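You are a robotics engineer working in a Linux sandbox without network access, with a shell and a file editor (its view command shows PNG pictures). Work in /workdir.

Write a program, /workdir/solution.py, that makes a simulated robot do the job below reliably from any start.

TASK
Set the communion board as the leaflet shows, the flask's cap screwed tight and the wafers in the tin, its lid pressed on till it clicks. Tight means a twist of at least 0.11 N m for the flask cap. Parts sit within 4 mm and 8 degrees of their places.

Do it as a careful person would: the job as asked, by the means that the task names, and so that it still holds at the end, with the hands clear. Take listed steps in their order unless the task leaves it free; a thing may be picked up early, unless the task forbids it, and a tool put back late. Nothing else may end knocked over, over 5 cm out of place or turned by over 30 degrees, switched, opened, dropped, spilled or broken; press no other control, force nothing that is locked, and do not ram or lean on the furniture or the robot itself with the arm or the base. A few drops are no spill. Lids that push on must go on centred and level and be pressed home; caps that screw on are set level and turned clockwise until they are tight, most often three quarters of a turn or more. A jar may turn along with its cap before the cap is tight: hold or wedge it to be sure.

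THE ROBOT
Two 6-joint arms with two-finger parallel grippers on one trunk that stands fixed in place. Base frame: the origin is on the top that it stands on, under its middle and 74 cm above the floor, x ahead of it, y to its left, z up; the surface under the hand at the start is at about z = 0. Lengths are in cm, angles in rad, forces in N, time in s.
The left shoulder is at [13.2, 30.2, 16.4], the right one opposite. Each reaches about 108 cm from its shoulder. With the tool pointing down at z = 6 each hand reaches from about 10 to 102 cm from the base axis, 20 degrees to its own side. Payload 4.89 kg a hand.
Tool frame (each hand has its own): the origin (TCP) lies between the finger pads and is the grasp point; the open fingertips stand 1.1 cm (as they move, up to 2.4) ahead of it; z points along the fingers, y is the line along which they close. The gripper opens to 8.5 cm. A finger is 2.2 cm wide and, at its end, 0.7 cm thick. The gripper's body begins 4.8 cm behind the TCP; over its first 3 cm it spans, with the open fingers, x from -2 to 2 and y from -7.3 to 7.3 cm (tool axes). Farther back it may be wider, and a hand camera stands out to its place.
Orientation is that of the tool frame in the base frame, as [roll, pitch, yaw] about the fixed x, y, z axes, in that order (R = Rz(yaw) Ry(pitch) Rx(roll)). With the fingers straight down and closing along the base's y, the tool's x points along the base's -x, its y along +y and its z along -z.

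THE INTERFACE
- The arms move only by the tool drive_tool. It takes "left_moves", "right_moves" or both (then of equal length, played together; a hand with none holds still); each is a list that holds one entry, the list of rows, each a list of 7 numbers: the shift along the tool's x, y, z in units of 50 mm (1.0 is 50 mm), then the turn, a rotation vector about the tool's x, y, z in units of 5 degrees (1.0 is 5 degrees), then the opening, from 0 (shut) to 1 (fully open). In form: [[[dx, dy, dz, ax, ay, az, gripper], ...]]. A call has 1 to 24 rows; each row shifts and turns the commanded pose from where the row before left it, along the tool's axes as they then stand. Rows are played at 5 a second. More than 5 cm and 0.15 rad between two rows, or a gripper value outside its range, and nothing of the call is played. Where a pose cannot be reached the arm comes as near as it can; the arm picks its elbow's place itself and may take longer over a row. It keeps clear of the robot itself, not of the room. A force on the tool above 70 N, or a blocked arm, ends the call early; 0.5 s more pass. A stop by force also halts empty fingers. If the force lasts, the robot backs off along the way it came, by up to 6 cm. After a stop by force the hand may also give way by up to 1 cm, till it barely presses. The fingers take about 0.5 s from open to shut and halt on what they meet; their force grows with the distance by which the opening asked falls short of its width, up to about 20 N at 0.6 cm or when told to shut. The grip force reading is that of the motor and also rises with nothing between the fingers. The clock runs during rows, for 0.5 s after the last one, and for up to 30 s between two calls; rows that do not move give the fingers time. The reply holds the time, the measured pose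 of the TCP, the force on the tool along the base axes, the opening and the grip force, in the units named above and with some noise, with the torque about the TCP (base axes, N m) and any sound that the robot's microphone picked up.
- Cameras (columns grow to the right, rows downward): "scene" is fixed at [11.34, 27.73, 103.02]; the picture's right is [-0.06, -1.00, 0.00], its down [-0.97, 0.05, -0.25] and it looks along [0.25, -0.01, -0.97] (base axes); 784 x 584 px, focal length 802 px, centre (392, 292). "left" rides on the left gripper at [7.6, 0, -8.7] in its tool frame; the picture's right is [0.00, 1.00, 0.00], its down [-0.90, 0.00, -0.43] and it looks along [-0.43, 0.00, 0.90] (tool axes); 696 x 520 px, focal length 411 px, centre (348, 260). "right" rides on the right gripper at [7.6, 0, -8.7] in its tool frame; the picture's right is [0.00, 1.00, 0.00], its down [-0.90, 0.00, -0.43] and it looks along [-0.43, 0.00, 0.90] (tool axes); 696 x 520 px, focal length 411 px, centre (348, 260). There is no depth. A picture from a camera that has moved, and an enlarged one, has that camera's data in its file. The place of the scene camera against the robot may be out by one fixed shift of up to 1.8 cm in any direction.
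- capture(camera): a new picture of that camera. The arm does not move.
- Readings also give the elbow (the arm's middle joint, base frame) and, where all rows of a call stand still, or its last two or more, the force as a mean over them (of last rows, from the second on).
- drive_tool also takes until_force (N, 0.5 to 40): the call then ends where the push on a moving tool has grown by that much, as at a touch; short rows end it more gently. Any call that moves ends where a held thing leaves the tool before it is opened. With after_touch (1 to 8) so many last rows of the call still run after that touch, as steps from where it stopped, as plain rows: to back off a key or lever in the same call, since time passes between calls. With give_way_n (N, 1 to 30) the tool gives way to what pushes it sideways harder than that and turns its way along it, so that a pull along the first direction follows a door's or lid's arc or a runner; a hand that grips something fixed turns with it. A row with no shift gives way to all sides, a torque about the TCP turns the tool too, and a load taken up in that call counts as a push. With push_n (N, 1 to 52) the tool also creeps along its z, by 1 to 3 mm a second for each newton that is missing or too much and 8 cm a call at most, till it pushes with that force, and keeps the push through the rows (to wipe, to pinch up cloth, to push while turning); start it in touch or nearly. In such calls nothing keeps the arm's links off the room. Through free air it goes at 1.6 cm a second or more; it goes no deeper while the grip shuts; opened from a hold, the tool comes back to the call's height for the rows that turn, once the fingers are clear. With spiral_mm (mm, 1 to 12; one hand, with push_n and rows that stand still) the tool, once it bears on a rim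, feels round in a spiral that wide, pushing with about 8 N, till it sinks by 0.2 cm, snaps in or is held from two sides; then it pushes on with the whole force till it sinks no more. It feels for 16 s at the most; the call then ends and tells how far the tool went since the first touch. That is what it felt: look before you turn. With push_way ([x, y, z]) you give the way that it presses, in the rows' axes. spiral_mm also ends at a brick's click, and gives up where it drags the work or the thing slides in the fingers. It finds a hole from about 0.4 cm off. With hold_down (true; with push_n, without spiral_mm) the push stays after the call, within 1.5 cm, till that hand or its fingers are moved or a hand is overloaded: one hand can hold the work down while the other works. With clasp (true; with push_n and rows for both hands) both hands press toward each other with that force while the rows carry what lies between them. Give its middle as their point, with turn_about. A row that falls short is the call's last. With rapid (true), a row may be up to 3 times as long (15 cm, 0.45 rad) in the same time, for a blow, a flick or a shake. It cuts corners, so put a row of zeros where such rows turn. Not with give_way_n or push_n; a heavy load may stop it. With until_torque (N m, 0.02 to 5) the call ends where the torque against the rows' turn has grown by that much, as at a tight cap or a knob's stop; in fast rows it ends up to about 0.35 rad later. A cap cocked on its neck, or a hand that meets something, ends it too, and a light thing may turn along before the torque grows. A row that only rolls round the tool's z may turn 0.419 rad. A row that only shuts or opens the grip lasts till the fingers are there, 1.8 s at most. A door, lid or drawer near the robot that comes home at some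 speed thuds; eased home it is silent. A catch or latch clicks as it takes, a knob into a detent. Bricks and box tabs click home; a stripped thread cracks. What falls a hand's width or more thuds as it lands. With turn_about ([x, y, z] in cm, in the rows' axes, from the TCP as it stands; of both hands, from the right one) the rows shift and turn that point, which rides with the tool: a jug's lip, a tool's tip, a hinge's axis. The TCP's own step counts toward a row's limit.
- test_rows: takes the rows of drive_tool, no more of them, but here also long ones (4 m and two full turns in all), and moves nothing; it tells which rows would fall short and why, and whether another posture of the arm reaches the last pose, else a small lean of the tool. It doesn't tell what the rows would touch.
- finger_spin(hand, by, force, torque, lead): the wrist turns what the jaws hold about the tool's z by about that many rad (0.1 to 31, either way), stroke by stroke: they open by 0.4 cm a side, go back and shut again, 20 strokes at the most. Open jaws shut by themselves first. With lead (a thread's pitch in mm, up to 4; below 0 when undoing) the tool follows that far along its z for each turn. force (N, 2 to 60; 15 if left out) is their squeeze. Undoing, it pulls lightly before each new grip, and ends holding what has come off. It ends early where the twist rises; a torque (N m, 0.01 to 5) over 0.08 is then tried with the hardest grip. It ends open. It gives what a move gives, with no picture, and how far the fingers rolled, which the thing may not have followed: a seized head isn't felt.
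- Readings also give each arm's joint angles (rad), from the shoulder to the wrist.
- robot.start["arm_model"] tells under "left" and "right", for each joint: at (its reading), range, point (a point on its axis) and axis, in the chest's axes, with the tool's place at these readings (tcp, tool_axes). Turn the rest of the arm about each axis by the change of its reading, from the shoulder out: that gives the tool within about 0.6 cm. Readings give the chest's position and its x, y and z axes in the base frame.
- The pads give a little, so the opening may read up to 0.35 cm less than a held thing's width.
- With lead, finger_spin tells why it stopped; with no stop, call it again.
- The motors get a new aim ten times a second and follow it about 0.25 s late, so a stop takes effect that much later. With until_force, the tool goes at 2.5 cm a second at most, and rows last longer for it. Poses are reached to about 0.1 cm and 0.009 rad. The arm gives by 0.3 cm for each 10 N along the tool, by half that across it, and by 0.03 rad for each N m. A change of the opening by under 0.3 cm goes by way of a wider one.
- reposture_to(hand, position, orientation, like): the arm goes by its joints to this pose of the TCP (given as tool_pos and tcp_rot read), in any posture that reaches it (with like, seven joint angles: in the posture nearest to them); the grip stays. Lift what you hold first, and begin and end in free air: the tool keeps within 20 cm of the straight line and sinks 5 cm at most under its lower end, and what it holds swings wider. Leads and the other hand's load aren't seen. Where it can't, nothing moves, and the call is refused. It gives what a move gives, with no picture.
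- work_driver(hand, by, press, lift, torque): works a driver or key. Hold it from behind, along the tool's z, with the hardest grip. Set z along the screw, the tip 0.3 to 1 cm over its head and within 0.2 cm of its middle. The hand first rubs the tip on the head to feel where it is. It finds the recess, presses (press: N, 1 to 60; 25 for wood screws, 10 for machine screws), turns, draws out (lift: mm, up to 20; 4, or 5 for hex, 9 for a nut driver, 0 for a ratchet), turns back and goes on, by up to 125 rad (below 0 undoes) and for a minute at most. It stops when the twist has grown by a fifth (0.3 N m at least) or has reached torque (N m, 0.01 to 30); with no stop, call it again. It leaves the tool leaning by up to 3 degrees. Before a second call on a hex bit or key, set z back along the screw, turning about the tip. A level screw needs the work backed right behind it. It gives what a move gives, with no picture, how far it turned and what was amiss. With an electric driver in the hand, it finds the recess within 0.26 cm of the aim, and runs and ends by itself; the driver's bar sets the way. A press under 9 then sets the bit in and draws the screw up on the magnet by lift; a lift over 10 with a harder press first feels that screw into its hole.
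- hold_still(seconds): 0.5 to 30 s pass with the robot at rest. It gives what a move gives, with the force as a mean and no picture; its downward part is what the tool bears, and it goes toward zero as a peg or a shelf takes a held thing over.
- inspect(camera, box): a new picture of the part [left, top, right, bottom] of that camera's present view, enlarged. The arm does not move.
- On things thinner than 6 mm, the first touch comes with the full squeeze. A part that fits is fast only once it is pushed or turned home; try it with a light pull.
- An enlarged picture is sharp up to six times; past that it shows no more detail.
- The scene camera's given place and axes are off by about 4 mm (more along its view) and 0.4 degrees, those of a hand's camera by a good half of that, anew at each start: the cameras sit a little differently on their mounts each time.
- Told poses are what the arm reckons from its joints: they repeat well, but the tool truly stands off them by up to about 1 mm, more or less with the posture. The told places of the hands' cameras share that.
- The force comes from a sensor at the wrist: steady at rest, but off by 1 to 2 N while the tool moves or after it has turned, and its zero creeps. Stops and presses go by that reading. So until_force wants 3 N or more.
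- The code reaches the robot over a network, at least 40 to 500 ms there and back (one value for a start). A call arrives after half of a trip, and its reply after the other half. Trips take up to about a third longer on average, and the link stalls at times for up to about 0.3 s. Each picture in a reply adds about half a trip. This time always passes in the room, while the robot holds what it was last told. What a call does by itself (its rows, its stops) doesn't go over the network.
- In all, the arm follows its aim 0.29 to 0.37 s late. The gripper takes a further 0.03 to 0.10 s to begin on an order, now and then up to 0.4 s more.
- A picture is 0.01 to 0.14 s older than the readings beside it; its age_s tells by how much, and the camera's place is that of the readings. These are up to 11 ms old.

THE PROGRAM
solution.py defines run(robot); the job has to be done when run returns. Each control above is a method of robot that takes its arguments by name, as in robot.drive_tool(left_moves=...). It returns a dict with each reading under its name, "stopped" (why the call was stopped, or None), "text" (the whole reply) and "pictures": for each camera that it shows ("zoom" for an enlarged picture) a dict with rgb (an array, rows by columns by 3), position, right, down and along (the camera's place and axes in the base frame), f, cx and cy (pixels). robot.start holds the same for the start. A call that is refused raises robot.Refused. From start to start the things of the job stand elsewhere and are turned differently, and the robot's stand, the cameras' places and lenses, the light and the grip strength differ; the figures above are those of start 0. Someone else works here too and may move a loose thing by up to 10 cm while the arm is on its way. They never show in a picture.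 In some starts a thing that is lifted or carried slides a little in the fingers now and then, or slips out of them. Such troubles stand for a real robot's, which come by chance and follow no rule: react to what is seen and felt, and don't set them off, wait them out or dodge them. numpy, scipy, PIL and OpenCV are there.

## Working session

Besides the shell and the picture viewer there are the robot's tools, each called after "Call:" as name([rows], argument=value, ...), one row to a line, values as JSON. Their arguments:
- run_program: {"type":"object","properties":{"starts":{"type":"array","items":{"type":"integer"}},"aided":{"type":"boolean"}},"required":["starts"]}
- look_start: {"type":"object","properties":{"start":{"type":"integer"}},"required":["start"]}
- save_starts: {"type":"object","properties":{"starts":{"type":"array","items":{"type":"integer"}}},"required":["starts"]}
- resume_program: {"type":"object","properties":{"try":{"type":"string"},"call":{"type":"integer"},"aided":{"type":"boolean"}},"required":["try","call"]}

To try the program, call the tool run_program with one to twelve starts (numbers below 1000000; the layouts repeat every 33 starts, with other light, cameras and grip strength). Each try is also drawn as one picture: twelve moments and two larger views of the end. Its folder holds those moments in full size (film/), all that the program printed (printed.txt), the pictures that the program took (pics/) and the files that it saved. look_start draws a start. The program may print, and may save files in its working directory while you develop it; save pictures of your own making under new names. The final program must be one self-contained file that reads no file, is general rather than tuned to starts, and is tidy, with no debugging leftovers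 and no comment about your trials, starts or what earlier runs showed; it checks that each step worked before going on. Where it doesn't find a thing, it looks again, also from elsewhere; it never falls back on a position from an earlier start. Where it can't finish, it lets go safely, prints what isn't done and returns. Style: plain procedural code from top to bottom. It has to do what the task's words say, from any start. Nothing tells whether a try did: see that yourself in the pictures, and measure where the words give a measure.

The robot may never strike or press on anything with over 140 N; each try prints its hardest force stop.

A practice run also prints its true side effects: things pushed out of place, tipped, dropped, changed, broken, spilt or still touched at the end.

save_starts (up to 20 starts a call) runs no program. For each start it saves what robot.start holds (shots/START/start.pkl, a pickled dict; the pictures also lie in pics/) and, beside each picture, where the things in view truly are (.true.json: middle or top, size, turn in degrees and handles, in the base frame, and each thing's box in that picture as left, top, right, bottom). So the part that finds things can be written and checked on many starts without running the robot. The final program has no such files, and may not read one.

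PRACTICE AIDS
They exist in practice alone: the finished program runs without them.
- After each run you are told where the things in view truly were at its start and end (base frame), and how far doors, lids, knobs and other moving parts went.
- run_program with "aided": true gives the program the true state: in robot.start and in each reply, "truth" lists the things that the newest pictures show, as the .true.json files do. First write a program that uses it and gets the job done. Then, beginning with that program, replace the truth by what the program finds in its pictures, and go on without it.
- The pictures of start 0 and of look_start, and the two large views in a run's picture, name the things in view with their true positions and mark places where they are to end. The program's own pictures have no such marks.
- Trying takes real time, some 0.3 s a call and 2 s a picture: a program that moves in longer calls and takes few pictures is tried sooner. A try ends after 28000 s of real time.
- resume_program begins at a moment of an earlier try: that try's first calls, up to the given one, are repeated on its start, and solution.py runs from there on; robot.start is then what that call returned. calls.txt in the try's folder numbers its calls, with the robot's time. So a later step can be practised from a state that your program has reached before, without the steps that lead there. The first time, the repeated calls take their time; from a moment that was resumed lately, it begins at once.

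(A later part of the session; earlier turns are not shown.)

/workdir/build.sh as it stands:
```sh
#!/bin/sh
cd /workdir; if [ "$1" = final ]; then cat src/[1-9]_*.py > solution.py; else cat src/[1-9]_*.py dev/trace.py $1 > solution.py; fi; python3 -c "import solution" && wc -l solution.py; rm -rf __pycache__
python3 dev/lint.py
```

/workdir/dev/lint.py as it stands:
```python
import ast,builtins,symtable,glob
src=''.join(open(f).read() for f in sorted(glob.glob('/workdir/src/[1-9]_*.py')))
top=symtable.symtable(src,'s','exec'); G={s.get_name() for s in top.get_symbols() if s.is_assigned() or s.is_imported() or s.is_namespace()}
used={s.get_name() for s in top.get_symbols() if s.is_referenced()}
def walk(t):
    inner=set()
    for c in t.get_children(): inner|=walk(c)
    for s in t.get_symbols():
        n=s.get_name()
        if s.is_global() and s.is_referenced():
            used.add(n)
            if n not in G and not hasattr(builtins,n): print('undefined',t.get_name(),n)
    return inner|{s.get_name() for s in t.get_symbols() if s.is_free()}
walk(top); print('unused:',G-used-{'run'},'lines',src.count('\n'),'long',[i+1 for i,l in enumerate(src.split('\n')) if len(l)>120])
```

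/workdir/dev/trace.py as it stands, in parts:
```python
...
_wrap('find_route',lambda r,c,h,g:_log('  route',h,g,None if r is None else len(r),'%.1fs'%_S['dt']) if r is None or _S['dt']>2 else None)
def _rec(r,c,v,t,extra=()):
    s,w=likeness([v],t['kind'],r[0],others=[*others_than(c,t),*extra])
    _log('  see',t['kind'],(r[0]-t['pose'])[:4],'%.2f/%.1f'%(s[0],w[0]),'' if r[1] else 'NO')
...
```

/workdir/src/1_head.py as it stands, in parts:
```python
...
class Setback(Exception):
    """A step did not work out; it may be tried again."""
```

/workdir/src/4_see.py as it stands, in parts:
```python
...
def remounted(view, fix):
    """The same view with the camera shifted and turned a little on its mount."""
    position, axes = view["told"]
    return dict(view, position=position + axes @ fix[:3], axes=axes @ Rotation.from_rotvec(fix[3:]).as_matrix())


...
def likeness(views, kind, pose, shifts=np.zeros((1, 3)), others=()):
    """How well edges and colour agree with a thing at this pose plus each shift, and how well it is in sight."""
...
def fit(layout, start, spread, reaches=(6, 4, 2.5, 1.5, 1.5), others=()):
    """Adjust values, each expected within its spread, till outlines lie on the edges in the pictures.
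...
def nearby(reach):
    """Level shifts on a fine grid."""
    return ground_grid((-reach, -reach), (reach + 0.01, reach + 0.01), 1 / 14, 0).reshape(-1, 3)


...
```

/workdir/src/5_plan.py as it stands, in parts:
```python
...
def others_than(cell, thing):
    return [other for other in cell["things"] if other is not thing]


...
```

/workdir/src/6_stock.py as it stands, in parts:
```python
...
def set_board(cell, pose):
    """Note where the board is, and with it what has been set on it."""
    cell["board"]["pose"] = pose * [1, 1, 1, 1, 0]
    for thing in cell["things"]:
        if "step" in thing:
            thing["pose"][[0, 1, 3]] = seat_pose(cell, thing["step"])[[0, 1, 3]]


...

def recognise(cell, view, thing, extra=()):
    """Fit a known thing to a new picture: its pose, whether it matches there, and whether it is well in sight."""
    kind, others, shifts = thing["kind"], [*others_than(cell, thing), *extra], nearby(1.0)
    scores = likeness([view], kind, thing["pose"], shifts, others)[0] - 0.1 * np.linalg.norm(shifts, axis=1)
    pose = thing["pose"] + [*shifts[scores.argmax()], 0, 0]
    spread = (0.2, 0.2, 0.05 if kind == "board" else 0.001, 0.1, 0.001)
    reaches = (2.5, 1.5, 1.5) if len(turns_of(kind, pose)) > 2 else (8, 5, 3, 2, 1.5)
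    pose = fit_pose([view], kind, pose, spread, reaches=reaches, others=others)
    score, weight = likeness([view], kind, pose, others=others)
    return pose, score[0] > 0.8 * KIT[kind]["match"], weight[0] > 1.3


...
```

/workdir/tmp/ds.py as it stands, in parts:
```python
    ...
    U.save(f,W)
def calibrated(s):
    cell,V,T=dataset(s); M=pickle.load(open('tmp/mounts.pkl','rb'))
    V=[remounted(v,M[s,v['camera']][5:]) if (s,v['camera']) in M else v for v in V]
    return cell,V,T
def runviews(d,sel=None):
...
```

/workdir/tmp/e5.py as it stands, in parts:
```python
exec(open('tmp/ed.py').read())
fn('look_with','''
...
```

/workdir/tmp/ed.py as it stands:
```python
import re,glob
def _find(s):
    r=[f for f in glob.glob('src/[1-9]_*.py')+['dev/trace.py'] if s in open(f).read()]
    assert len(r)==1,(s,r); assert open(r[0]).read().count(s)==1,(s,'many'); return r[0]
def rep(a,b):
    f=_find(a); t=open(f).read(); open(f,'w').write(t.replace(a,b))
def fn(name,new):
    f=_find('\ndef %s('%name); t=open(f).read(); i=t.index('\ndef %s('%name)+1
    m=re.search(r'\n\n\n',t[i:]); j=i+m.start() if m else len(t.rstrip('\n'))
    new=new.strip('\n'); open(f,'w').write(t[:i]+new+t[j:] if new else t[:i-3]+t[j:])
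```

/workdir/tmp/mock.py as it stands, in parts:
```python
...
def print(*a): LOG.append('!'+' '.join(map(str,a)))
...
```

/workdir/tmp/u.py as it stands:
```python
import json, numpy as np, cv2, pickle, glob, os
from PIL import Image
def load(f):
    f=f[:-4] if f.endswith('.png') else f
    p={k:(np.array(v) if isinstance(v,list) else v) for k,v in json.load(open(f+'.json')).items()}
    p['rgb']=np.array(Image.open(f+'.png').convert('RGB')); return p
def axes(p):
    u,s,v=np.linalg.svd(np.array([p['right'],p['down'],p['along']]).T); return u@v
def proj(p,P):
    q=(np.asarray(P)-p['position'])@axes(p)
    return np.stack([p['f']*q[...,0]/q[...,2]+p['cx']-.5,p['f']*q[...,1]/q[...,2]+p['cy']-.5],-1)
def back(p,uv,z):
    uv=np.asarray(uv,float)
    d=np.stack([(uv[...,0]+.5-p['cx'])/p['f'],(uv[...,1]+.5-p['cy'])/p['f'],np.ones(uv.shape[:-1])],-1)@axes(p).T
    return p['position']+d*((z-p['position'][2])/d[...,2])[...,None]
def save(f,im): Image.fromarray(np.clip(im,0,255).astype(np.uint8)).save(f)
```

View /workdir/tmp/a.png

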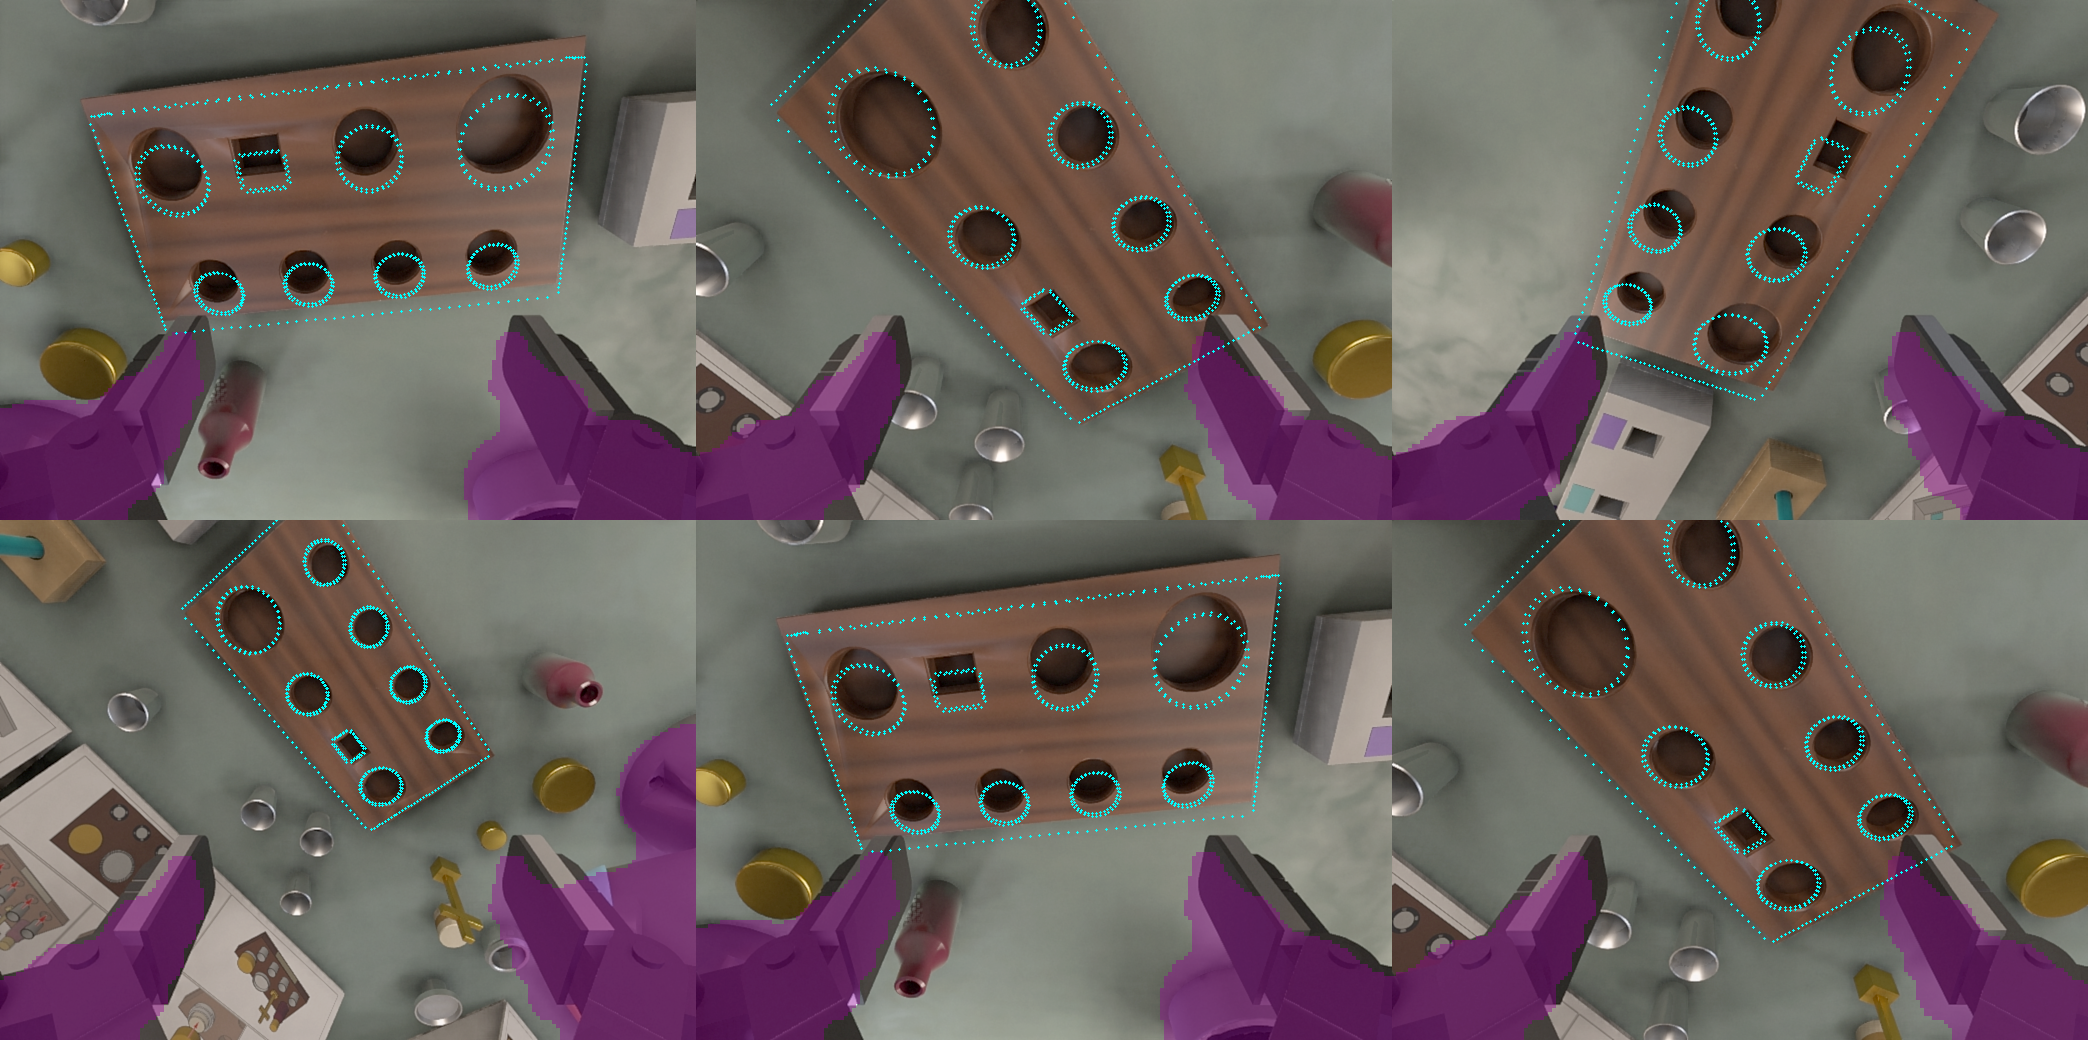

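```bash
cd /workdir && cat > tmp/e.py <<'E'
exec(open('tmp/ed.py').read())
rep('def recognise(cell, view, thing, extra=()):','def recognise(cell, view, thing, extra=(), reach=1.0):')
rep('*extra], nearby(1.0)','*extra], nearby(reach)')
rep("def _rec(r,c,v,t,extra=()):","def _rec(r,c,v,t,extra=(),reach=1):")
fn('calibrate','''
def fit_mount(cell, views, values, reaches):
    """Refine the board's pose together with the camera's shift and turn on its mount."""
    return fit(lambda trial: [(remounted(view, trial[5:]), "board", trial[:5]) for view in views], values,
               [1, 1, 0.05, 0.1, 0.001, 0.3, 0.3, 0.3, 0.006, 0.006, 0.006], reaches, others_than(cell, cell["board"]))


def calibrate(cell, hand):
    """Find how a hand's camera really sits on its mount, from pictures of the board with the wrist turned 3 ways."""
    board = cell["board"]
    views = [look_with(cell, hand, board["pose"], z, roll) for roll, z in ((2.1, 16), (0, 14), (-2.1, 16))]
    seeming = np.concatenate([recognise(cell, view, board, reach=2.0)[0][:3] for view in views])
    effects = np.concatenate([np.hstack([np.eye(3, 2), -view["axes"]]) for view in views])
    x, y, *shift = np.linalg.lstsq(effects, seeming, rcond=None)[0]
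    values = fit_mount(cell, views, [x, y, *board["pose"][2:], *shift, 0, 0, 0], (12, 8, 6, 4, 2.5, 1.5))
    for view in views:
        if likeness([remounted(view, values[5:])], "board", values[:5], others=others_than(cell, board))[0] < 0.55:
            relocate_board(cell)
            raise Setback("the board is not where it was")
    values = fit_mount(cell, [view for view in cell["views"] if view["camera"] == hand], values, (2.5, 1.5, 1.5))
    cell["mount"][hand] = values[5:]
    cell["views"] = [remounted(view, cell["mount"].get(view["camera"], np.zeros(6))) for view in cell["views"]]
    set_board(cell, values[:5])
''')
E
python3 tmp/e.py; ./build.sh
cat > tmp/q.py <<'E'
exec(open('tmp/ds.py').read())
import copy
rng=np.random.default_rng(1)
def relocate_board(c): pass
for d in ['runs/024_start%d'%i for i in range(3,9)]+['runs/016_start%d'%i for i in range(3)]:
    V=[v for v in runviews(d,lambda p:p['by']=='look_with' and p['call']<40)][:3]
    out=[]
    for k in range(5):
        c=copy.deepcopy({k:v for k,v in V[0]['cell'].items()}); c['things']=[c['board']]
        e=np.zeros(6) if k==0 else np.r_[rng.normal(0,.45,3),rng.normal(0,.007,3)]+m0
        W=[remounted(v,e) for v in V]; W=[dict(w,told=(w['position'],w['axes'])) for w in W]; c['views']=W; it=iter(W)
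        if k: c['board']['pose']=b0-[*(W[1]['axes']@(m0-e)[:3])[:2],0,0,0]
        look_with=lambda *a:next(it)
        try:
            t=time.time(); calibrate(c,'right'); m=c['mount']['right']
            if k==0: m0=m; b0=c['board']['pose']; out.append(str(m0[:3].round(2))+' %.1fs'%(time.time()-t))
            else: out.append('%.2f>%.3f'%(np.linalg.norm(m[:3]),np.linalg.norm((m+e-m0)[:3])))
        except Setback: out.append('FAIL%s'%(m0-e)[:3])
    print(d,*out)
E
python3 tmp/q.py
```

```text
1703 solution.py
unused: set() lines 1645 long [407, 837, 845, 975, 987, 1338, 1344]
runs/024_start3 [0.16 0.12 0.14] 1.9s 0.44>0.013 0.40>0.021 0.39>0.015 0.38>0.010
runs/024_start4 [0.02 0.13 0.07] 1.8s 1.49>0.012 1.08>0.023 0.78>0.004 0.43>0.024
runs/024_start5 [-0.31  0.54  0.22] 1.9s 0.53>0.039 0.73>0.021 0.46>0.025 0.81>0.053
runs/024_start6 [ 0.12 -0.06 -0.1 ] 1.8s 0.49>0.025 0.40>0.010 0.58>0.013 0.45>0.040
runs/024_start7 [ 0.09 -0.03  0.04] 1.5s 0.64>0.063 0.62>0.042 0.81>0.049 0.32>0.063
runs/024_start8 [-0.02 -0.02  0.35] 1.8s 1.48>0.069 0.73>0.003 0.23>0.014 0.71>0.014
runs/016_start0 [-0.01 -0.04 -0.31] 1.6s 0.36>0.062 0.61>0.091 1.07>0.043 0.40>0.046
runs/016_start1 [-0.13  0.09 -0.03] 1.8s 0.28>0.002 0.90>0.029 0.51>0.088 0.80>0.061
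runs/016_start2 [ 0.1   0.03 -0.4 ] 1.8s 1.29>0.037 0.95>0.047 0.64>0.023 0.41>0.054
```

Call:
run_program(starts=[3,4,5,6,7,8], aided=true)

```text
start 3: the program ran to its end; ended at 704 s after 421 calls; force stops 0; side effects: none; picture: runs/025_start3/film.png
truly, at the start (base frame, cm): communion board middle [22.1, 14.9, 1.2], turned 83.0 degrees; communion cup middle [34.1, 6.8, 1.9], turned -155.0 degrees; communion cup middle [4.4, 24.2, 1.9], turned 70.0 degrees; communion cup middle [39.6, 30.9, 1.9], turned 65.0 degrees; communion cup middle [44.7, 9.4, 1.9], turned -49.0 degrees; juice flask middle [17.8, 40.6, 3.9], turned 0.0 degrees; bread tin middle [26.9, 35.9, 1.5], turned -121.0 degrees; wafer pack middle [32.8, 44.0, 1.7], turned 7.0 degrees; footed plate middle [51.8, 52.7, 1.7], turned 94.0 degrees; brass cross middle [45.3, 18.0, 5.3], turned 159.0 degrees; flask cap middle [42.8, 41.7, 0.8], turned -135.0 degrees; tin lid middle [26.2, 50.4, 0.9], turned 0.0 degrees; marker leaflet middle [62.1, -18.0, 13.3], turned -90.0 degrees; oak plinth middle [21.5, 69.0, 2.2], turned -90.0 degrees; ledge bar middle [7.5, 69.0, 0.7], turned -88.0 degrees; thumb nut middle [0.3, 64.5, 0.8], turned 90.0 degrees
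truly, at the end (base frame, cm): communion board middle [22.1, 14.9, 1.2], turned 83.0 degrees; communion cup middle [25.9, 11.6, 2.7], turned -133.0 degrees; communion cup middle [27.3, 22.6, 2.7], turned 48.0 degrees; communion cup middle [25.2, 6.0, 2.7], turned -66.0 degrees; communion cup middle [26.6, 17.1, 2.7], turned 18.0 degrees; juice flask middle [17.8, 40.6, 3.9], turned 0.0 degrees; bread tin middle [20.1, 24.0, 2.3], turned -74.0 degrees; wafer pack middle [20.1, 23.8, 2.9], turned 17.0 degrees; footed plate middle [19.4, 16.8, 2.5], turned -176.0 degrees; brass cross middle [18.6, 11.0, 6.1], turned -97.0 degrees; flask cap middle [42.8, 41.5, 0.8], turned -133.0 degrees; tin lid middle [20.1, 24.0, 4.1], turned -6.0 degrees
Setback: the right arm fell short of a pose.
Setback: the right arm fell short of a pose.
Setback: no hand can get at the flask.
Setback: no hand can get at the flask.
Setback: no hand can get at the flask.
Setback: no hand can get at the flask.
Setback: no hand can get at the flask.
Setback: the plate does not sit properly in the fingers.
Setback: the cross is not where it was.
Setback: the cross has shifted.
Not done: flask, cap.

start 4: the program ran to its end; ended at 692 s after 436 calls; force stops 0; side effects: none; picture: runs/025_start4/film.png
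truly, at the start (base frame, cm): communion board middle [31.0, 16.0, 1.2], turned -88.0 degrees; communion cup middle [54.4, 53.2, 1.9], turned 58.0 degrees; communion cup middle [28.6, 33.5, 1.9], turned 74.0 degrees; communion cup middle [46.9, 9.6, 1.9], turned -11.0 degrees; communion cup middle [44.1, 21.9, 1.9], turned -63.0 degrees; juice flask middle [42.9, 30.5, 3.9], turned -164.0 degrees; bread tin middle [4.7, 27.7, 1.5], turned 36.0 degrees; wafer pack middle [47.3, 15.0, 1.7], turned 97.0 degrees; footed plate middle [37.7, 43.4, 1.7], turned 145.0 degrees; flask cap middle [17.4, 26.5, 0.8], turned -75.0 degrees; tin lid middle [17.4, 14.8, 0.9], turned 78.0 degrees; ink cartridge middle [41.5, -7.2, 5.0], turned -90.0 degrees; notched side middle [24.1, 94.0, 7.6], turned -90.0 degrees; communion leaflet middle [62.0, 27.0, 13.3], turned -90.0 degrees; bible stand leaflet middle [45.4, 81.0, 13.3], turned -90.0 degrees; notched side middle [24.1, 88.0, 7.6], turned -90.0 degrees
truly, at the end (base frame, cm): communion board middle [30.9, 16.0, 1.2], turned -88.0 degrees; communion cup middle [26.9, 7.5, 2.7], turned -30.0 degrees; communion cup middle [26.5, 24.3, 2.7], turned 134.0 degrees; communion cup middle [26.9, 13.1, 2.7], turned 33.0 degrees; communion cup middle [26.7, 18.7, 2.7], turned -62.0 degrees; juice flask middle [33.7, 25.4, 4.7], turned -9.0 degrees; bread tin middle [34.2, 7.2, 2.3], turned -128.0 degrees; footed plate middle [34.0, 14.6, 2.5], turned 111.0 degrees; brass cross middle [33.8, 20.3, 6.1], turned -89.0 degrees; flask cap middle [33.7, 25.4, 8.2], turned 127.0 degrees; tin lid middle [34.2, 7.2, 4.1], turned 50.0 degrees
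The board is set.

start 5: the program ran to its end; ended at 664 s after 363 calls; force stops 0; side effects: none; picture: runs/025_start5/film.png
truly, at the start (base frame, cm): communion board middle [28.8, 14.3, 1.2], turned -88.0 degrees; communion cup middle [45.9, 28.8, 1.9], turned -22.0 degrees; communion cup middle [39.6, 24.1, 1.9], turned -159.0 degrees; communion cup middle [42.2, 18.6, 1.9], turned -81.0 degrees; communion cup middle [44.6, 5.1, 1.9], turned 171.0 degrees; juice flask middle [14.5, 23.1, 3.9], turned -3.0 degrees; bread tin middle [31.5, 49.8, 1.5], turned 0.0 degrees; wafer pack middle [34.9, 42.9, 1.7], turned 172.0 degrees; footed plate middle [42.5, 52.6, 1.7], turned -28.0 degrees; brass cross middle [31.9, 36.3, 5.3], turned 117.0 degrees; flask cap middle [25.7, 35.3, 0.8], turned -150.0 degrees; tin lid middle [17.5, 34.1, 0.9], turned 4.0 degrees; bible stand leaflet middle [45.4, 81.0, 13.3], turned -90.0 degrees; notched side middle [24.1, 88.0, 7.6], turned -90.0 degrees; notched side middle [24.1, 94.0, 7.6], turned -90.0 degrees; ink cartridge middle [41.5, -7.2, 5.0], turned -90.0 degrees
truly, at the end (base frame, cm): communion board middle [28.8, 14.3, 1.2], turned -88.0 degrees; communion cup middle [24.8, 5.7, 2.7], turned -36.0 degrees; communion cup middle [24.5, 16.9, 2.7], turned 171.0 degrees; communion cup middle [24.3, 22.5, 2.7], turned -34.0 degrees; communion cup middle [24.6, 11.3, 2.7], turned 165.0 degrees; juice flask middle [31.5, 23.7, 4.7], turned -110.0 degrees; bread tin middle [32.1, 5.6, 2.3], turned -178.0 degrees; wafer pack middle [32.1, 5.7, 2.9], turned -173.0 degrees; footed plate middle [31.8, 12.8, 2.5], turned 140.0 degrees; brass cross middle [31.7, 18.6, 6.1], turned 92.0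 degrees; flask cap middle [31.5, 23.7, 8.2], turned 52.0 degrees; tin lid middle [32.0, 5.6, 4.2], turned 169.0 degrees
The board is set.

start 6: the program ran to its end; ended at 640 s after 394 calls; force stops 0; side effects: cm wafers broken; picture: runs/025_start6/film.png
truly, at the start (base frame, cm): communion board middle [30.0, 19.5, 1.2], turned -90.0 degrees; communion cup middle [22.1, 36.0, 1.9], turned 78.0 degrees; communion cup middle [37.3, 37.9, 1.9], turned 58.0 degrees; communion cup middle [41.9, 5.7, 1.9], turned 109.0 degrees; communion cup middle [43.7, 11.5, 1.9], turned 40.0 degrees; juice flask middle [43.9, 18.3, 3.9], turned 74.0 degrees; bread tin middle [29.1, 40.7, 1.5], turned 44.0 degrees; wafer pack middle [35.2, 48.3, 1.7], turned 66.0 degrees; footed plate middle [43.7, 48.2, 1.7], turned -82.0 degrees; brass cross middle [48.2, 29.3, 5.3], turned 88.0 degrees; flask cap middle [16.4, 18.3, 0.8], turned 7.0 degrees; tin lid middle [42.0, 27.7, 0.9], turned -126.0 degrees; ink cartridge middle [41.5, -2.2, 5.0], turned -90.0 degrees; ink cartridge middle [41.5, -7.8, 5.0], turned -90.0 degrees; cartridge block middle [41.5, -5.0, 1.4], turned -90.0 degrees; communion leaflet middle [61.9, 30.5, 13.3], turned -90.0 degrees
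truly, at the end (base frame, cm): communion board middle [30.0, 19.5, 1.2], turned -90.0 degrees; communion cup middle [25.8, 11.1, 2.7], turned 92.0 degrees; communion cup middle [25.9, 27.9, 2.7], turned -34.0 degrees; communion cup middle [25.9, 16.7, 2.7], turned 80.0 degrees; communion cup middle [25.8, 22.3, 2.7], turned 54.0 degrees; juice flask middle [33.0, 28.7, 4.7], turned 55.0 degrees; bread tin middle [33.1, 10.8, 2.3], turned -1.0 degrees; footed plate middle [32.9, 17.9, 2.5], turned -142.0 degrees; brass cross middle [33.0, 23.7, 6.1], turned 90.0 degrees; flask cap middle [33.0, 28.7, 8.2], turned -115.0 degrees; tin lid middle [33.1, 10.8, 4.1], turned 127.0 degrees
Setback: the wafers is not where it was.
The board is set.

start 7: the program ran to its end; ended at 776 s after 462 calls; force stops 0; side effects: none; picture: runs/025_start7/film.png
truly, at the start (base frame, cm): communion board middle [25.5, 18.7, 1.2], turned -91.0 degrees; communion cup middle [36.8, 15.5, 1.9], turned -164.0 degrees; communion cup middle [36.7, 27.2, 1.9], turned 179.0 degrees; communion cup middle [37.8, 6.1, 1.9], turned -147.0 degrees; communion cup middle [42.9, 15.7, 1.9], turned 19.0 degrees; juice flask middle [35.3, 50.0, 3.9], turned -148.0 degrees; bread tin middle [18.4, 40.3, 1.5], turned -82.0 degrees; wafer pack middle [40.5, 40.4, 1.7], turned -73.0 degrees; footed plate middle [33.8, 58.6, 1.7], turned -108.0 degrees; brass cross middle [27.7, 38.0, 5.3], turned -75.0 degrees; flask cap middle [13.4, 24.0, 0.8], turned -96.0 degrees; tin lid middle [26.9, 49.0, 0.9], turned 44.0 degrees; ink cartridge middle [36.5, -2.2, 5.0], turned -90.0 degrees; notched side middle [19.1, 93.0, 7.6], turned -90.0 degrees; ink cartridge middle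 [36.5, -7.8, 5.0], turned -90.0 degrees; communion leaflet middle [56.9, 30.5, 13.3], turned -90.0 degrees
truly, at the end (base frame, cm): communion board middle [25.6, 18.7, 1.2], turned -91.0 degrees; communion cup middle [21.6, 27.2, 2.7], turned -152.0 degrees; communion cup middle [21.4, 21.7, 2.7], turned -124.0 degrees; communion cup middle [21.2, 16.1, 2.7], turned -118.0 degrees; communion cup middle [21.2, 10.5, 2.7], turned -71.0 degrees; juice flask middle [28.8, 27.9, 4.7], turned 81.0 degrees; bread tin middle [28.4, 9.9, 2.3], turned 4.0 degrees; footed plate middle [28.5, 17.1, 2.5], turned 128.0 degrees; brass cross middle [28.6, 22.8, 6.1], turned -91.0 degrees; flask cap middle [28.8, 27.9, 8.2], turned -148.0 degrees; tin lid middle [28.4, 9.9, 4.1], turned 28.0 degrees
Setback: the plate slipped out of the fingers.
The board is set.

start 8: the program ran to its end; ended at 1933 s after 1358 calls; force stops 0; side effects: none; picture: runs/025_start8/film.png
truly, at the start (base frame, cm): communion board middle [21.6, 20.0, 1.2], turned 1.0 degrees; communion cup middle [47.7, 30.2, 1.9], turned -125.0 degrees; communion cup middle [39.4, 7.5, 1.9], turned -156.0 degrees; communion cup middle [41.1, 13.6, 1.9], turned 41.0 degrees; juice flask middle [36.4, 32.6, 3.9], turned 172.0 degrees; bread tin middle [18.8, 34.3, 1.5], turned -46.0 degrees; wafer pack middle [17.2, 54.1, 1.7], turned 147.0 degrees; footed plate middle [40.6, 56.9, 1.7], turned 113.0 degrees; brass cross middle [43.5, 37.2, 5.3], turned 4.0 degrees; flask cap middle [39.3, 19.1, 0.8], turned -170.0 degrees; marker leaflet middle [61.9, -13.0, 13.3], turned -90.0 degrees; bible stand leaflet middle [45.4, 86.0, 13.3], turned -90.0 degrees; notched side middle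 [24.1, 93.0, 7.6], turned -90.0 degrees; ink cartridge middle [41.5, -2.2, 5.0], turned -90.0 degrees; ink cartridge middle [41.5, -7.8, 5.0], turned -90.0 degrees; notched side middle [24.1, 99.0, 7.6], turned -90.0 degrees
truly, at the end (base frame, cm): communion board middle [20.8, 20.3, 1.2], turned 2.0 degrees; communion cup middle [12.5, 15.7, 2.7], turned 42.0 degrees; communion cup middle [29.3, 16.4, 2.7], turned -154.0 degrees; communion cup middle [23.6, 16.2, 2.7], turned -156.0 degrees; communion cup middle [18.1, 15.9, 2.7], turned -19.0 degrees; juice flask middle [11.5, 23.0, 4.7], turned 118.0 degrees; bread tin middle [29.5, 23.5, 2.3], turned -31.0 degrees; wafer pack middle [11.5, 55.1, 1.7], turned 142.0 degrees; footed plate middle [22.3, 23.3, 2.5], turned -167.0 degrees; brass cross middle [16.5, 23.2, 6.1], turned 2.0 degrees; flask cap middle [11.5, 23.0, 8.2], turned 11.0 degrees; tin lid middle [31.5, 43.9, 0.9], turned -40.0 degrees
Setback: the left arm fell short of a pose.
Setback: the left arm fell short of a pose.
Setback: the left arm fell short of a pose.
Setback: the wafers is not where it was.
Setback: no hand can get at the wafers.
Setback: no hand can get at the wafers.
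Setback: no hand can get at the wafers.
Setback: no hand can get at the wafers.
Setback: no hand can get at the wafers.
Setback: no hand can get at the wafers.
Setback: the cross did not show in place.
Not done: wafers, lid.
```

```bash
cd /workdir && grep -v "cand" runs/025_start6/log.txt | awk '/do_step \(.wafers/{f=1} /do_step \(.plate/{f=0} f' | cut -c1-210; echo; grep -v "cand\|  see" runs/025_start3/log.txt | head -40 | cut -c1-330
```

```text
[160 276] == do_step ('wafers', (8.8, 3.0), 1.25, 3.8)
[160 276] plan 0.3s wafers[35.23 48.19 -0.    0.    0.  ] right cost 3.7 pick [35.45 47.8   4.75  5.24  0.26] park 2.88 
[164 282]   see wafers [0. 0. 0. 0.] 0.00/2.2 NO
[164 282]   see plate [ 0.03 -0.05 -0.   -0.  ] 0.48/0.1 
[164 282]   see cup [ 0.07 -0.93  0.    0.  ] 0.35/0.3 
[164 282]   see cup [-0.02 -0.02  0.    0.  ] 0.00/0.0 NO
[164 282] !! SETBACK the wafers is not where it was
[164 282] == do_step ('wafers', (8.8, 3.0), 1.25, 3.8)
[168 289] stock 0.2s 2 views wafers[38.71 56.72  0.   -0.01 -0.  ] missing []
[168 289] plan 0.2s wafers[38.71 56.72  0.   -0.01 -0.  ] left cost 5.7 pick [38.71 56.72  4.54  1.04  0.  ] park 0.00 
[184 323]   see board [ 0.22  0.17  0.12 -0.  ] 0.80/1.6 
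[184 323]   see board [ 0.13 -0.07  0.17 -0.  ] 0.81/1.8 
[184 323]   see board [ 0.02  0.07  0.11 -0.  ] 0.85/1.9 
[184 323] calib left [ 0.14 -0.03  0.2 ] [ 0.24 -0.07  0.01] [30.14 19.45  0.03  4.71 -0.  ]
[184 323] plan 0.2s wafers[38.71 56.72  0.   -0.01 -0.  ] left cost 2.9 pick [38.71 56.72  4.54  5.23  0.  ] park 0.00 
[187 330]   see wafers [-0.01  0.04  0.    0.  ] 0.77/2.2 
[187 330]   see plate [ 0.07 -0.13  0.   -0.  ] 0.62/2.2 
[189 331]     l {'until_force': 6} [38.77, 56.76, 4.56] F [0.0, -0.4, -0.5] Tz 0.0 g 4.91   
[191 334]     l {} [38.69, 56.78, 4.6] F [-1.0, -0.9, 3.0] Tz 0.0 g 3.08  crack 
[192 336]   hold G wafers [ 0.1 -0.1 -0.   0.   0. ] 0.49 gap 3.08
[199 347]   hold C wafers [ 0.05  0.15 -0.15  0.    0.  ] 0.57 gap 3.08
[199 347]   see board [ 0.01 -0.02 -0.01  0.  ] 0.78/0.6 
[202 351]   landing [33.04 10.76  6.33 -1.31  0.  ]
[203 351]     l {'until_force': 4} [33.07, 10.8, 6.21] F [-0.6, 0.6, 0.0] Tz 0.03 g 3.08   
[206 360]   see wafers [-0.11  0.2   0.    0.  ] 0.77/0.8 
[206 360] == do_step ('lid', (8.8, 3.0), 3.3, 3.8)
[206 360] plan 0.1s lid[42.01 27.57 -0.    0.02 -0.  ] left cost 1.8 pick [42.01 27.57  2.34  0.54  0.  ] park 0.00 
[210 368]   see lid [0.1  0.09 0.   0.02] 0.84/2.2 
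[210 368]   see board [-0.07  0.09  0.01  0.  ] 0.25/0.0 NO
[210 368]   see cup [0. 0. 0. 0.] 0.00/0.0 NO
[210 368]   see cup [ 0.12  0.12 -0.    0.  ] 0.37/1.5 
[212 369]     l {'until_force': 6} [42.11, 27.71, 2.37] F [-0.2, -0.3, -0.2] Tz -0.01 g 6.8   
[217 376]   hold G lid [ 0.05 -0.1   0.    0.    0.  ] 0.77 gap 5.29
[224 385]   hold C lid [0.1 0.1 0.  0.  0. ] 0.76 gap 5.29
[224 385]   see board [-0.02 -0.02  0.01  0.  ] 0.75/0.6 
[227 389]   landing [33.08 10.76  5.67 -1.31  0.  ]
[228 389]     l {'until_force': 4} [33.08, 10.8, 5.66] F [-0.8, 0.8, 1.4] Tz 0.0 g 5.29 touch  
[231 395]   see lid [ 0.08  0.05 -0.    0.  ] 0.80/1.6 
[236 400]     l {'until_force': 4} [33.19, 10.62, 7.47] F [0.7, -0.1, 0.6] Tz 0.01 g 2.48 touch  
[237 403]     l {'push_n': 25} [33.24, 10.59, 7.27] F [-2.6, 0.4, 26.4] Tz 0.02 g 2.57  snap 

[0 0] == survey
[36 56] calib right [0.14 0.21 0.18] [ 0.11 -0.08  0.07] [22.08 14.9  -0.01  1.45 -0.  ]
[36 56] stock 10.1s 10 views lid[26.15 50.39 -0.    0.01 -0.  ] cap[42.76 41.65 -0.    0.01  0.  ] tin[26.87 35.93 -0.   -0.04  0.  ] plate[51.82 52.77  0.   -0.01 -0.  ] wafers[32.76 44.04 -0.   -0.02 -0.  ] cup[34.03  6.81  0.    0.04 -0.  ] cup[44.7   9.33  0.    0.03  0.  ] cup[39.54 31.01  0.    0.    0.  ] cross[45.27 18.0
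[36 56] == do_step ('flask', (-9.2, 3.0), 0.8, 2.4)
[36 56] plan 0.9s flask[17.69 40.61  0.   -0.04  0.  ] right cost 6.1 pick [17.82 40.61  4.69  3.1  -0.26] park 2.88 
[45 86]     r {'until_force': 6} [17.8, 40.61, 9.1] F [0.7, 0.2, 0.7] Tz 0.0 g 5.21   ["row 5 (row 5: the arm would meet the robot's body; short by 0.5 cm and 0.0 rad)"]
[45 88] !! SETBACK the right arm fell short of a pose
[49 96] == do_step ('flask', (-9.2, 3.0), 0.8, 2.4)
[52 100] stock 1.4s 2 views flask[17.66 40.99  0.    0.02  0.  ] missing []
[52 100] plan 2.1s flask[17.66 40.99  0.    0.02  0.  ] right cost 12.0 pick [17.79 41.    4.69  3.16 -0.26] park 2.88 
[57 112]     r {'until_force': 6} [17.77, 40.66, 9.19] F [0.4, -0.1, -0.4] Tz 0.0 g 5.21   ["row 5 (row 5: the arm would meet the robot's body; short by 0.5 cm and 0.0 rad)"]
[57 113] !! SETBACK the right arm fell short of a pose
[61 121] == do_step ('flask', (-9.2, 3.0), 0.8, 2.4)
[64 125] stock 1.0s 2 views flask[17.52 40.87 -0.    0.03 -0.  ] missing []
[64 125] plan 5.3s tin[26.87 35.93 -0.   -0.04  0.  ] right cost 2.2 pick [26.87 35.93  3.17  1.27  0.  ] park 2.88 ASIDE
[69 137]     r {'until_force': 6} [26.88, 35.98, 3.18] F [0.4, -1.2, 0.9] Tz 0.0 g 6.73   
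[74 144]   hold G tin [0.  0.1 0.  0.  0. ] 0.69 gap 5.04
[81 153]   hold C tin [ 0.   -0.05 -0.1   0.    0.  ] 0.65 gap 5.04
[84 157]   landing [38.02 21.95  3.27  0.39 -0.  ]
[85 157]     r {'until_force': 4} [38.03, 21.93, 3.22] F [0.8, -0.1, 1.1] Tz -0.01 g 5.04 touch  
[87 163] !! SETBACK no hand can get at the flask
[90 172] == do_step ('flask', (-9.2, 3.0), 0.8, 2.4)
[90 172] !! SETBACK no hand can get at the flask
[90 172] == do_step ('flask', (-9.2, 3.0), 0.8, 2.4)
[90 172] !! SETBACK no hand can get at the flask
[90 172] == do_step ('flask', (-9.2, 3.0), 0.8, 2.4)
[90 172] !! SETBACK no hand can get at the flask
[90 172] == do_step ('flask', (-9.2, 3.0), 0.8, 2.4)
[90 172] !! SETBACK no hand can get at the flask
[90 172] == do_step ('tin', (8.8, 3.0), 0.8, 2.4)
[90 172] plan 0.1s tin[38.01 21.97  0.    0.39  0.  ] right cost 2.1 pick [38.01 21.97  3.39  6.41  0.  ] park 2.88 
[95 200]     r {'until_force': 6} [38.04, 21.95, 3.37] F [-0.4, -0.5, 0.1] Tz 0.02 g 6.73   
[100 207]   hold G tin [0. 0. 0. 0. 0.] 0.63 gap 5.07
[106 215]   hold C tin [0.05 0.05 0.1  0.   0.  ] 0.70 gap 5.07
[109 219]   landing [20.24 23.97  4.67  1.71  0.  ]
[110 219]     r {'until_force': 4} [20.36, 23.97, 4.58] F [-0.7, -0.5, 0.4] Tz 0.01 g 5.07 touch  
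[113 227] == do_step ('wafers', (8.8, 3.0), 1.25, 3.8)
[113 227] plan 0.2s wafers[32.76 44.04 -0.   -0.02 -0.  ] right cost 2.4 pick [32.76 44.04  4.59  1.55  0.  ] park 2.88 
[118 233]     r {'until_force': 6} [32.71, 44.04, 4.57] F [0.0, -0.1, 0.5] Tz 0.01 g 4.92   
[123 240]   hold G wafers [0. 0. 0. 0. 0.] 0.53 gap 3.19
```

```bash
cd /workdir && grep -H "hold G wafers\|crack" runs/*/log.txt | cut -c1-150; grep -h "hold G" runs/025*/log.txt runs/019*/log.txt | awk '{print $5,$NF}' | sort | awk '{a[$1]=a[$1]" "$2} END{for(k in a)print k,a[k]}'; grep -n "^19[01]\b" runs/025_start6/calls.txt | cut -c1-300; grep -il "wafer" runs/00*/printed.txt runs/01[0-5]*/printed.txt; cat dev/exp.py
```

```text
runs/019_start10/log.txt:[180 348]   hold G wafers [-0.05  0.05 -0.01  0.    0.  ] 0.83 gap 3.36
runs/019_start3/log.txt:[214 424]   hold G wafers [-0.05  0.15  0.    0.    0.  ] 0.62 gap 3.29
runs/019_start5/log.txt:[177 322]   hold G wafers [ 0.05 -0.    0.    0.    0.  ] 0.67 gap 3.4
runs/019_start5/log.txt:[303 541]   hold G wafers [-0.  -0.1  0.   0.   0. ] 0.67 gap 3.36
runs/019_start8/log.txt:[179 327]   hold G wafers [ 0.   -0.05  0.    0.    0.  ] 0.65 gap 3.39
runs/019_start9/log.txt:[187 321]   hold G wafers [-0.05 -0.15  0.    0.    0.  ] 0.61 gap 3.37
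runs/025_start3/log.txt:[123 240]   hold G wafers [0. 0. 0. 0. 0.] 0.53 gap 3.19
runs/025_start4/log.txt:[203 335]   hold G wafers [0.05 0.1  0.   0.   0.  ] 0.68 gap 3.27
runs/025_start5/log.txt:[173 327]   hold G wafers [-0.1 -0.1  0.   0.   0. ] 0.70 gap 3.36
runs/025_start6/log.txt:[191 334]     l {} [38.69, 56.78, 4.6] F [-1.0, -0.9, 3.0] Tz 0.0 g 3.08  crack 
runs/025_start6/log.txt:[192 336]   hold G wafers [ 0.1 -0.1 -0.   0.   0. ] 0.49 gap 3.08
runs/025_start7/log.txt:[197 346]   hold G wafers [0.05 0.05 0.   0.   0.  ] 0.60 gap 3.2
cross  0.59 0.59 0.59 0.59 0.59 0.59 0.59 0.6 0.6 0.6 0.6 0.6 0.6 0.61 0.61 0.61 0.61
tin  5.04 5.04 5.05 5.07 5.07 5.08 5.08 5.08 5.08 5.08 5.08 5.08 5.08 5.12
cap  2.59 2.6 2.62 2.64 2.64 2.67 2.67 2.67 2.68 2.68 2.68 2.69
wafers  3.08 3.19 3.2 3.27 3.29 3.36 3.36 3.36 3.37 3.39 3.4
flask  3.51 3.52 3.53 3.56 3.56 3.57 3.57 3.59 3.6 3.6 3.6
lid  5.2 5.21 5.24 5.24 5.24 5.24 5.25 5.25 5.28 5.28 5.28 5.29 5.29
plate  5.68 5.68 5.68 5.71 5.71 5.72 5.72 5.72 5.75 5.75 5.76 5.76 5.76 5.76 5.76 5.77 5.81
cup  3.08 3.08 3.08 3.08 3.08 3.08 3.11 3.11 3.12 3.12 3.12 3.12 3.12 3.12 3.12 3.12 3.12 3.12 3.12 3.13 3.13 3.13 3.13 3.13 3.13 3.14 3.14 3.15 3.15 3.15 3.15 3.15 3.15 3.15 3.15 3.15 3.15 3.15 3.15 3.16 3.16 3.16 3.16 3.16 3.16 3.16 3.16 3.16 3.16 3.16 3.16 3.16 3.16 3.16 3.16 3.17 3.17
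190:190 334.3 s drive_tool
191:191 335.9 s drive_tool
runs/003_start0/printed.txt
runs/006_start0/printed.txt

def run(robot):
    st=robot.start
    cell={"robot":robot,"reading":st,"heard":"","gap":{'left':8.5,'right':8.5},"base":{'left':np.array([6,42,16.4]),'right':np.array([6,-42,16.4])}}
    play(cell,'right',rest=1)
    p=hand_pose(cell,'right'); move(cell,'right',raised(p,8)); move(cell,'right',np.array([30,16,24,1.57,-0.6]))
    def tr():
        return [(x['centre'],x['tilt'],x['yaw']) for x in robot.capture(camera='right')['truth'] if x['name']=='brass cross']
    t0=tr(); print(t0); n=0
    for h in np.arange(1.28,1.7,.02):
        move(cell,'left',park_pose(cell,'left',h)); t=tr()
        if t!=t0: print(cell['reading']['left_joint angles'][:2],t); n+=1
        if n>4: break
```

```bash
cd /workdir && grep -v "cand\|  see" runs/025_start8/log.txt | awk '/do_step \(.wafers/{f=1} f' | awk '/test_rows/{n++; if(n>6) next} {print}' | head -60 | cut -c1-250
```

```text
[1099 1487] == do_step ('wafers', (8.8, 3.0), 1.25, 3.8)
[1099 1487] plan 1.9s wafers[17.24 54.08 -0.   -0.    0.  ] right cost 7.9 pick [17.6  53.72  3.99  5.49  0.52] park 0.14 ASIDE
[1106 1503] !! SETBACK the wafers is not where it was
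[1106 1503] == do_step ('wafers', (8.8, 3.0), 1.25, 3.8)
[1106 1503]   route right [28.  26.  31.   1.9  0. ] None 0.9s
[1106 1503]   route right [30.   35.   31.    2.3  -0.15] None 0.8s
[1106 1503]   route right [34.  42.  28.   2.6 -0.2] None 0.0s
[1106 1503]   route right [16.   18.   31.    1.57  0.  ] None 1.6s
[1106 1503]   route right [34.  30.  24.   2.  -0.3] None 1.0s
[1106 1503]   route right [30.  38.  24.   2.3 -0.3] None 0.9s
[1110 1518]   route left [36. 52. 32.  0.  0.] None 0.3s
[1110 1518]   route left [54. 50. 32.  0.  0.] None 0.3s
[1110 1518]   route left [36.  46.  32.  -2.2  0. ] None 0.3s
[1110 1518]   route left [38.  34.  32.  -2.6  0. ] None 0.3s
[1110 1518]   route left [30.  58.  32.  -1.6  0. ] None 0.3s
[1114 1528] stock 0.8s 2 views wafers[11.45 55.23  0.    0.01  0.  ] missing []
[1114 1528] plan 4.1s cross[43.46 37.25 -0.    0.08 -0.  ] right cost 1.2 pick [43.46 37.25  8.25  3.22  0.  ] park 0.14 ASIDE
[1119 1538]     r {'until_force': 6} [43.54, 37.31, 8.22] F [-1.0, 0.6, -0.3] Tz 0.0 g 2.17   
[1124 1546]   hold G cross [0.1 0.  0.  0.  0. ] 0.77 gap 0.59
[1130 1555]   hold C cross [ 0.    0.05 -0.9   0.    0.  ] 0.79 gap 0.59
[1134 1558]   hold C cross [0. 0. 0. 0. 0.] 0.80 gap 0.59
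[1137 1562]   landing [30.01 33.89  9.15  1.18  0.  ]
[1138 1562]     r {'until_force': 4} [30.02, 33.86, 9.01] F [0.1, -0.3, 0.4] Tz 0.01 g 0.59   
[1140 1568] plan 5.6s cup[24.07 52.6   0.    0.01 -0.  ] right cost 5.2 pick [24.18 52.19  4.48  4.98  0.52] park 0.14 ASIDE
[1146 1583]     r {'until_force': 6} [24.16, 52.09, 4.46] F [-0.4, 0.2, -0.2] Tz -0.02 g 4.79   
[1148 1586]   hold G cup [ 0.04 -0.    0.03  0.    0.  ] 0.77 gap 3.15
[1155 1595]   hold C cup [ 0.   -0.05  0.    0.    0.  ] 0.82 gap 3.15
[1156 1596]   landing [40.05 29.63  4.48 -1.57  0.52]
[1157 1596]     r {'until_force': 4} [40.06, 29.64, 4.49] F [0.0, 0.7, 0.7] Tz 0.0 g 3.15 touch  
[1159 1602] plan 3.9s cup[41.03 13.75  0.    0.03 -0.  ] right cost 1.0 pick [41.03 13.75  4.6   4.48  0.  ] park 0.14 ASIDE
[1164 1611]     r {'until_force': 6} [40.98, 13.71, 4.69] F [-0.1, -0.1, -0.6] Tz 0.0 g 4.79   
[1168 1616]   hold G cup [0.05 0.   0.   0.   0.  ] 0.71 gap 3.15
[1173 1624]   hold C cup [-0.    0.05 -0.05  0.    0.  ] 0.72 gap 3.15
[1176 1627]   landing [41.95 21.95  4.65  0.    0.  ]
[1177 1627]     r {'until_force': 4} [42.02, 21.94, 4.58] F [-0.9, -0.9, 3.2] Tz 0.03 g 3.15   
[1179 1632] !! SETBACK no hand can get at the wafers
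[1182 1641] == do_step ('wafers', (8.8, 3.0), 1.25, 3.8)
[1182 1641] !! SETBACK no hand can get at the wafers
[1182 1641] == do_step ('wafers', (8.8, 3.0), 1.25, 3.8)
[1182 1641] !! SETBACK no hand can get at the wafers
[1182 1641] == do_step ('wafers', (8.8, 3.0), 1.25, 3.8)
[1182 1641] !! SETBACK no hand can get at the wafers
[1182 1641] == do_step ('wafers', (8.8, 3.0), 1.25, 3.8)
[1182 1641] !! SETBACK no hand can get at the wafers
[1182 1641] == do_step ('wafers', (8.8, 3.0), 1.25, 3.8)
[1182 1641] !! SETBACK no hand can get at the wafers
[1182 1641] == do_step ('plate', (1.6, 3.0), 0.8, 2.4)
[1182 1641] plan 0.6s plate[40.61 56.99  0.    0.   -0.  ] right cost 5.7 pick [40.61 56.55  3.54  4.71  0.79] park 0.19 
[1188 1675]     r {'until_force': 6} [40.58, 56.54, 3.59] F [0.6, 0.2, 0.2] Tz 0.08 g 7.38   
[1193 1682]   hold G plate [0. 0. 0. 0. 0.] 0.84 gap 5.77
[1200 1692]   hold C plate [-0.04  0.   -0.04  0.    0.  ] 0.84 gap 5.77
[1203 1696]   landing [23.58 22.86  4.74 -0.24  0.79]
[1204 1696]     r {'until_force': 4} [23.59, 22.9, 4.57] F [-1.6, -1.0, 0.2] Tz -0.13 g 5.77   
[1207 1704] == do_step ('cross', (-4.2, 3.0), 0.8, 2.4)
[1207 1704] plan 0.6s cross[30.03 34.01  0.    1.18  0.  ] left cost 4.8 pick [29.93 33.76  8.17  4.32  0.52] park 0.00 
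[1217 1720]     l {'until_force': 6} [29.83, 33.56, 8.13] F [-0.3, -0.5, 0.5] Tz -0.02 g 2.24   
[1221 1727]   hold G cross [-0.04 -0.05 -0.03  0.    0.  ] 0.00 gap 0.59
[1227 1736]   hold C cross [-0.2   0.    0.05  0.    0.  ] 0.00 gap 0.59
[1231 1740]   hold C cross [-0.11  0.   -0.01  0.    0.  ] 0.00 gap 0.59
[1234 1743]   landing [17.84 22.74  8.75  0.02  0.52]
```

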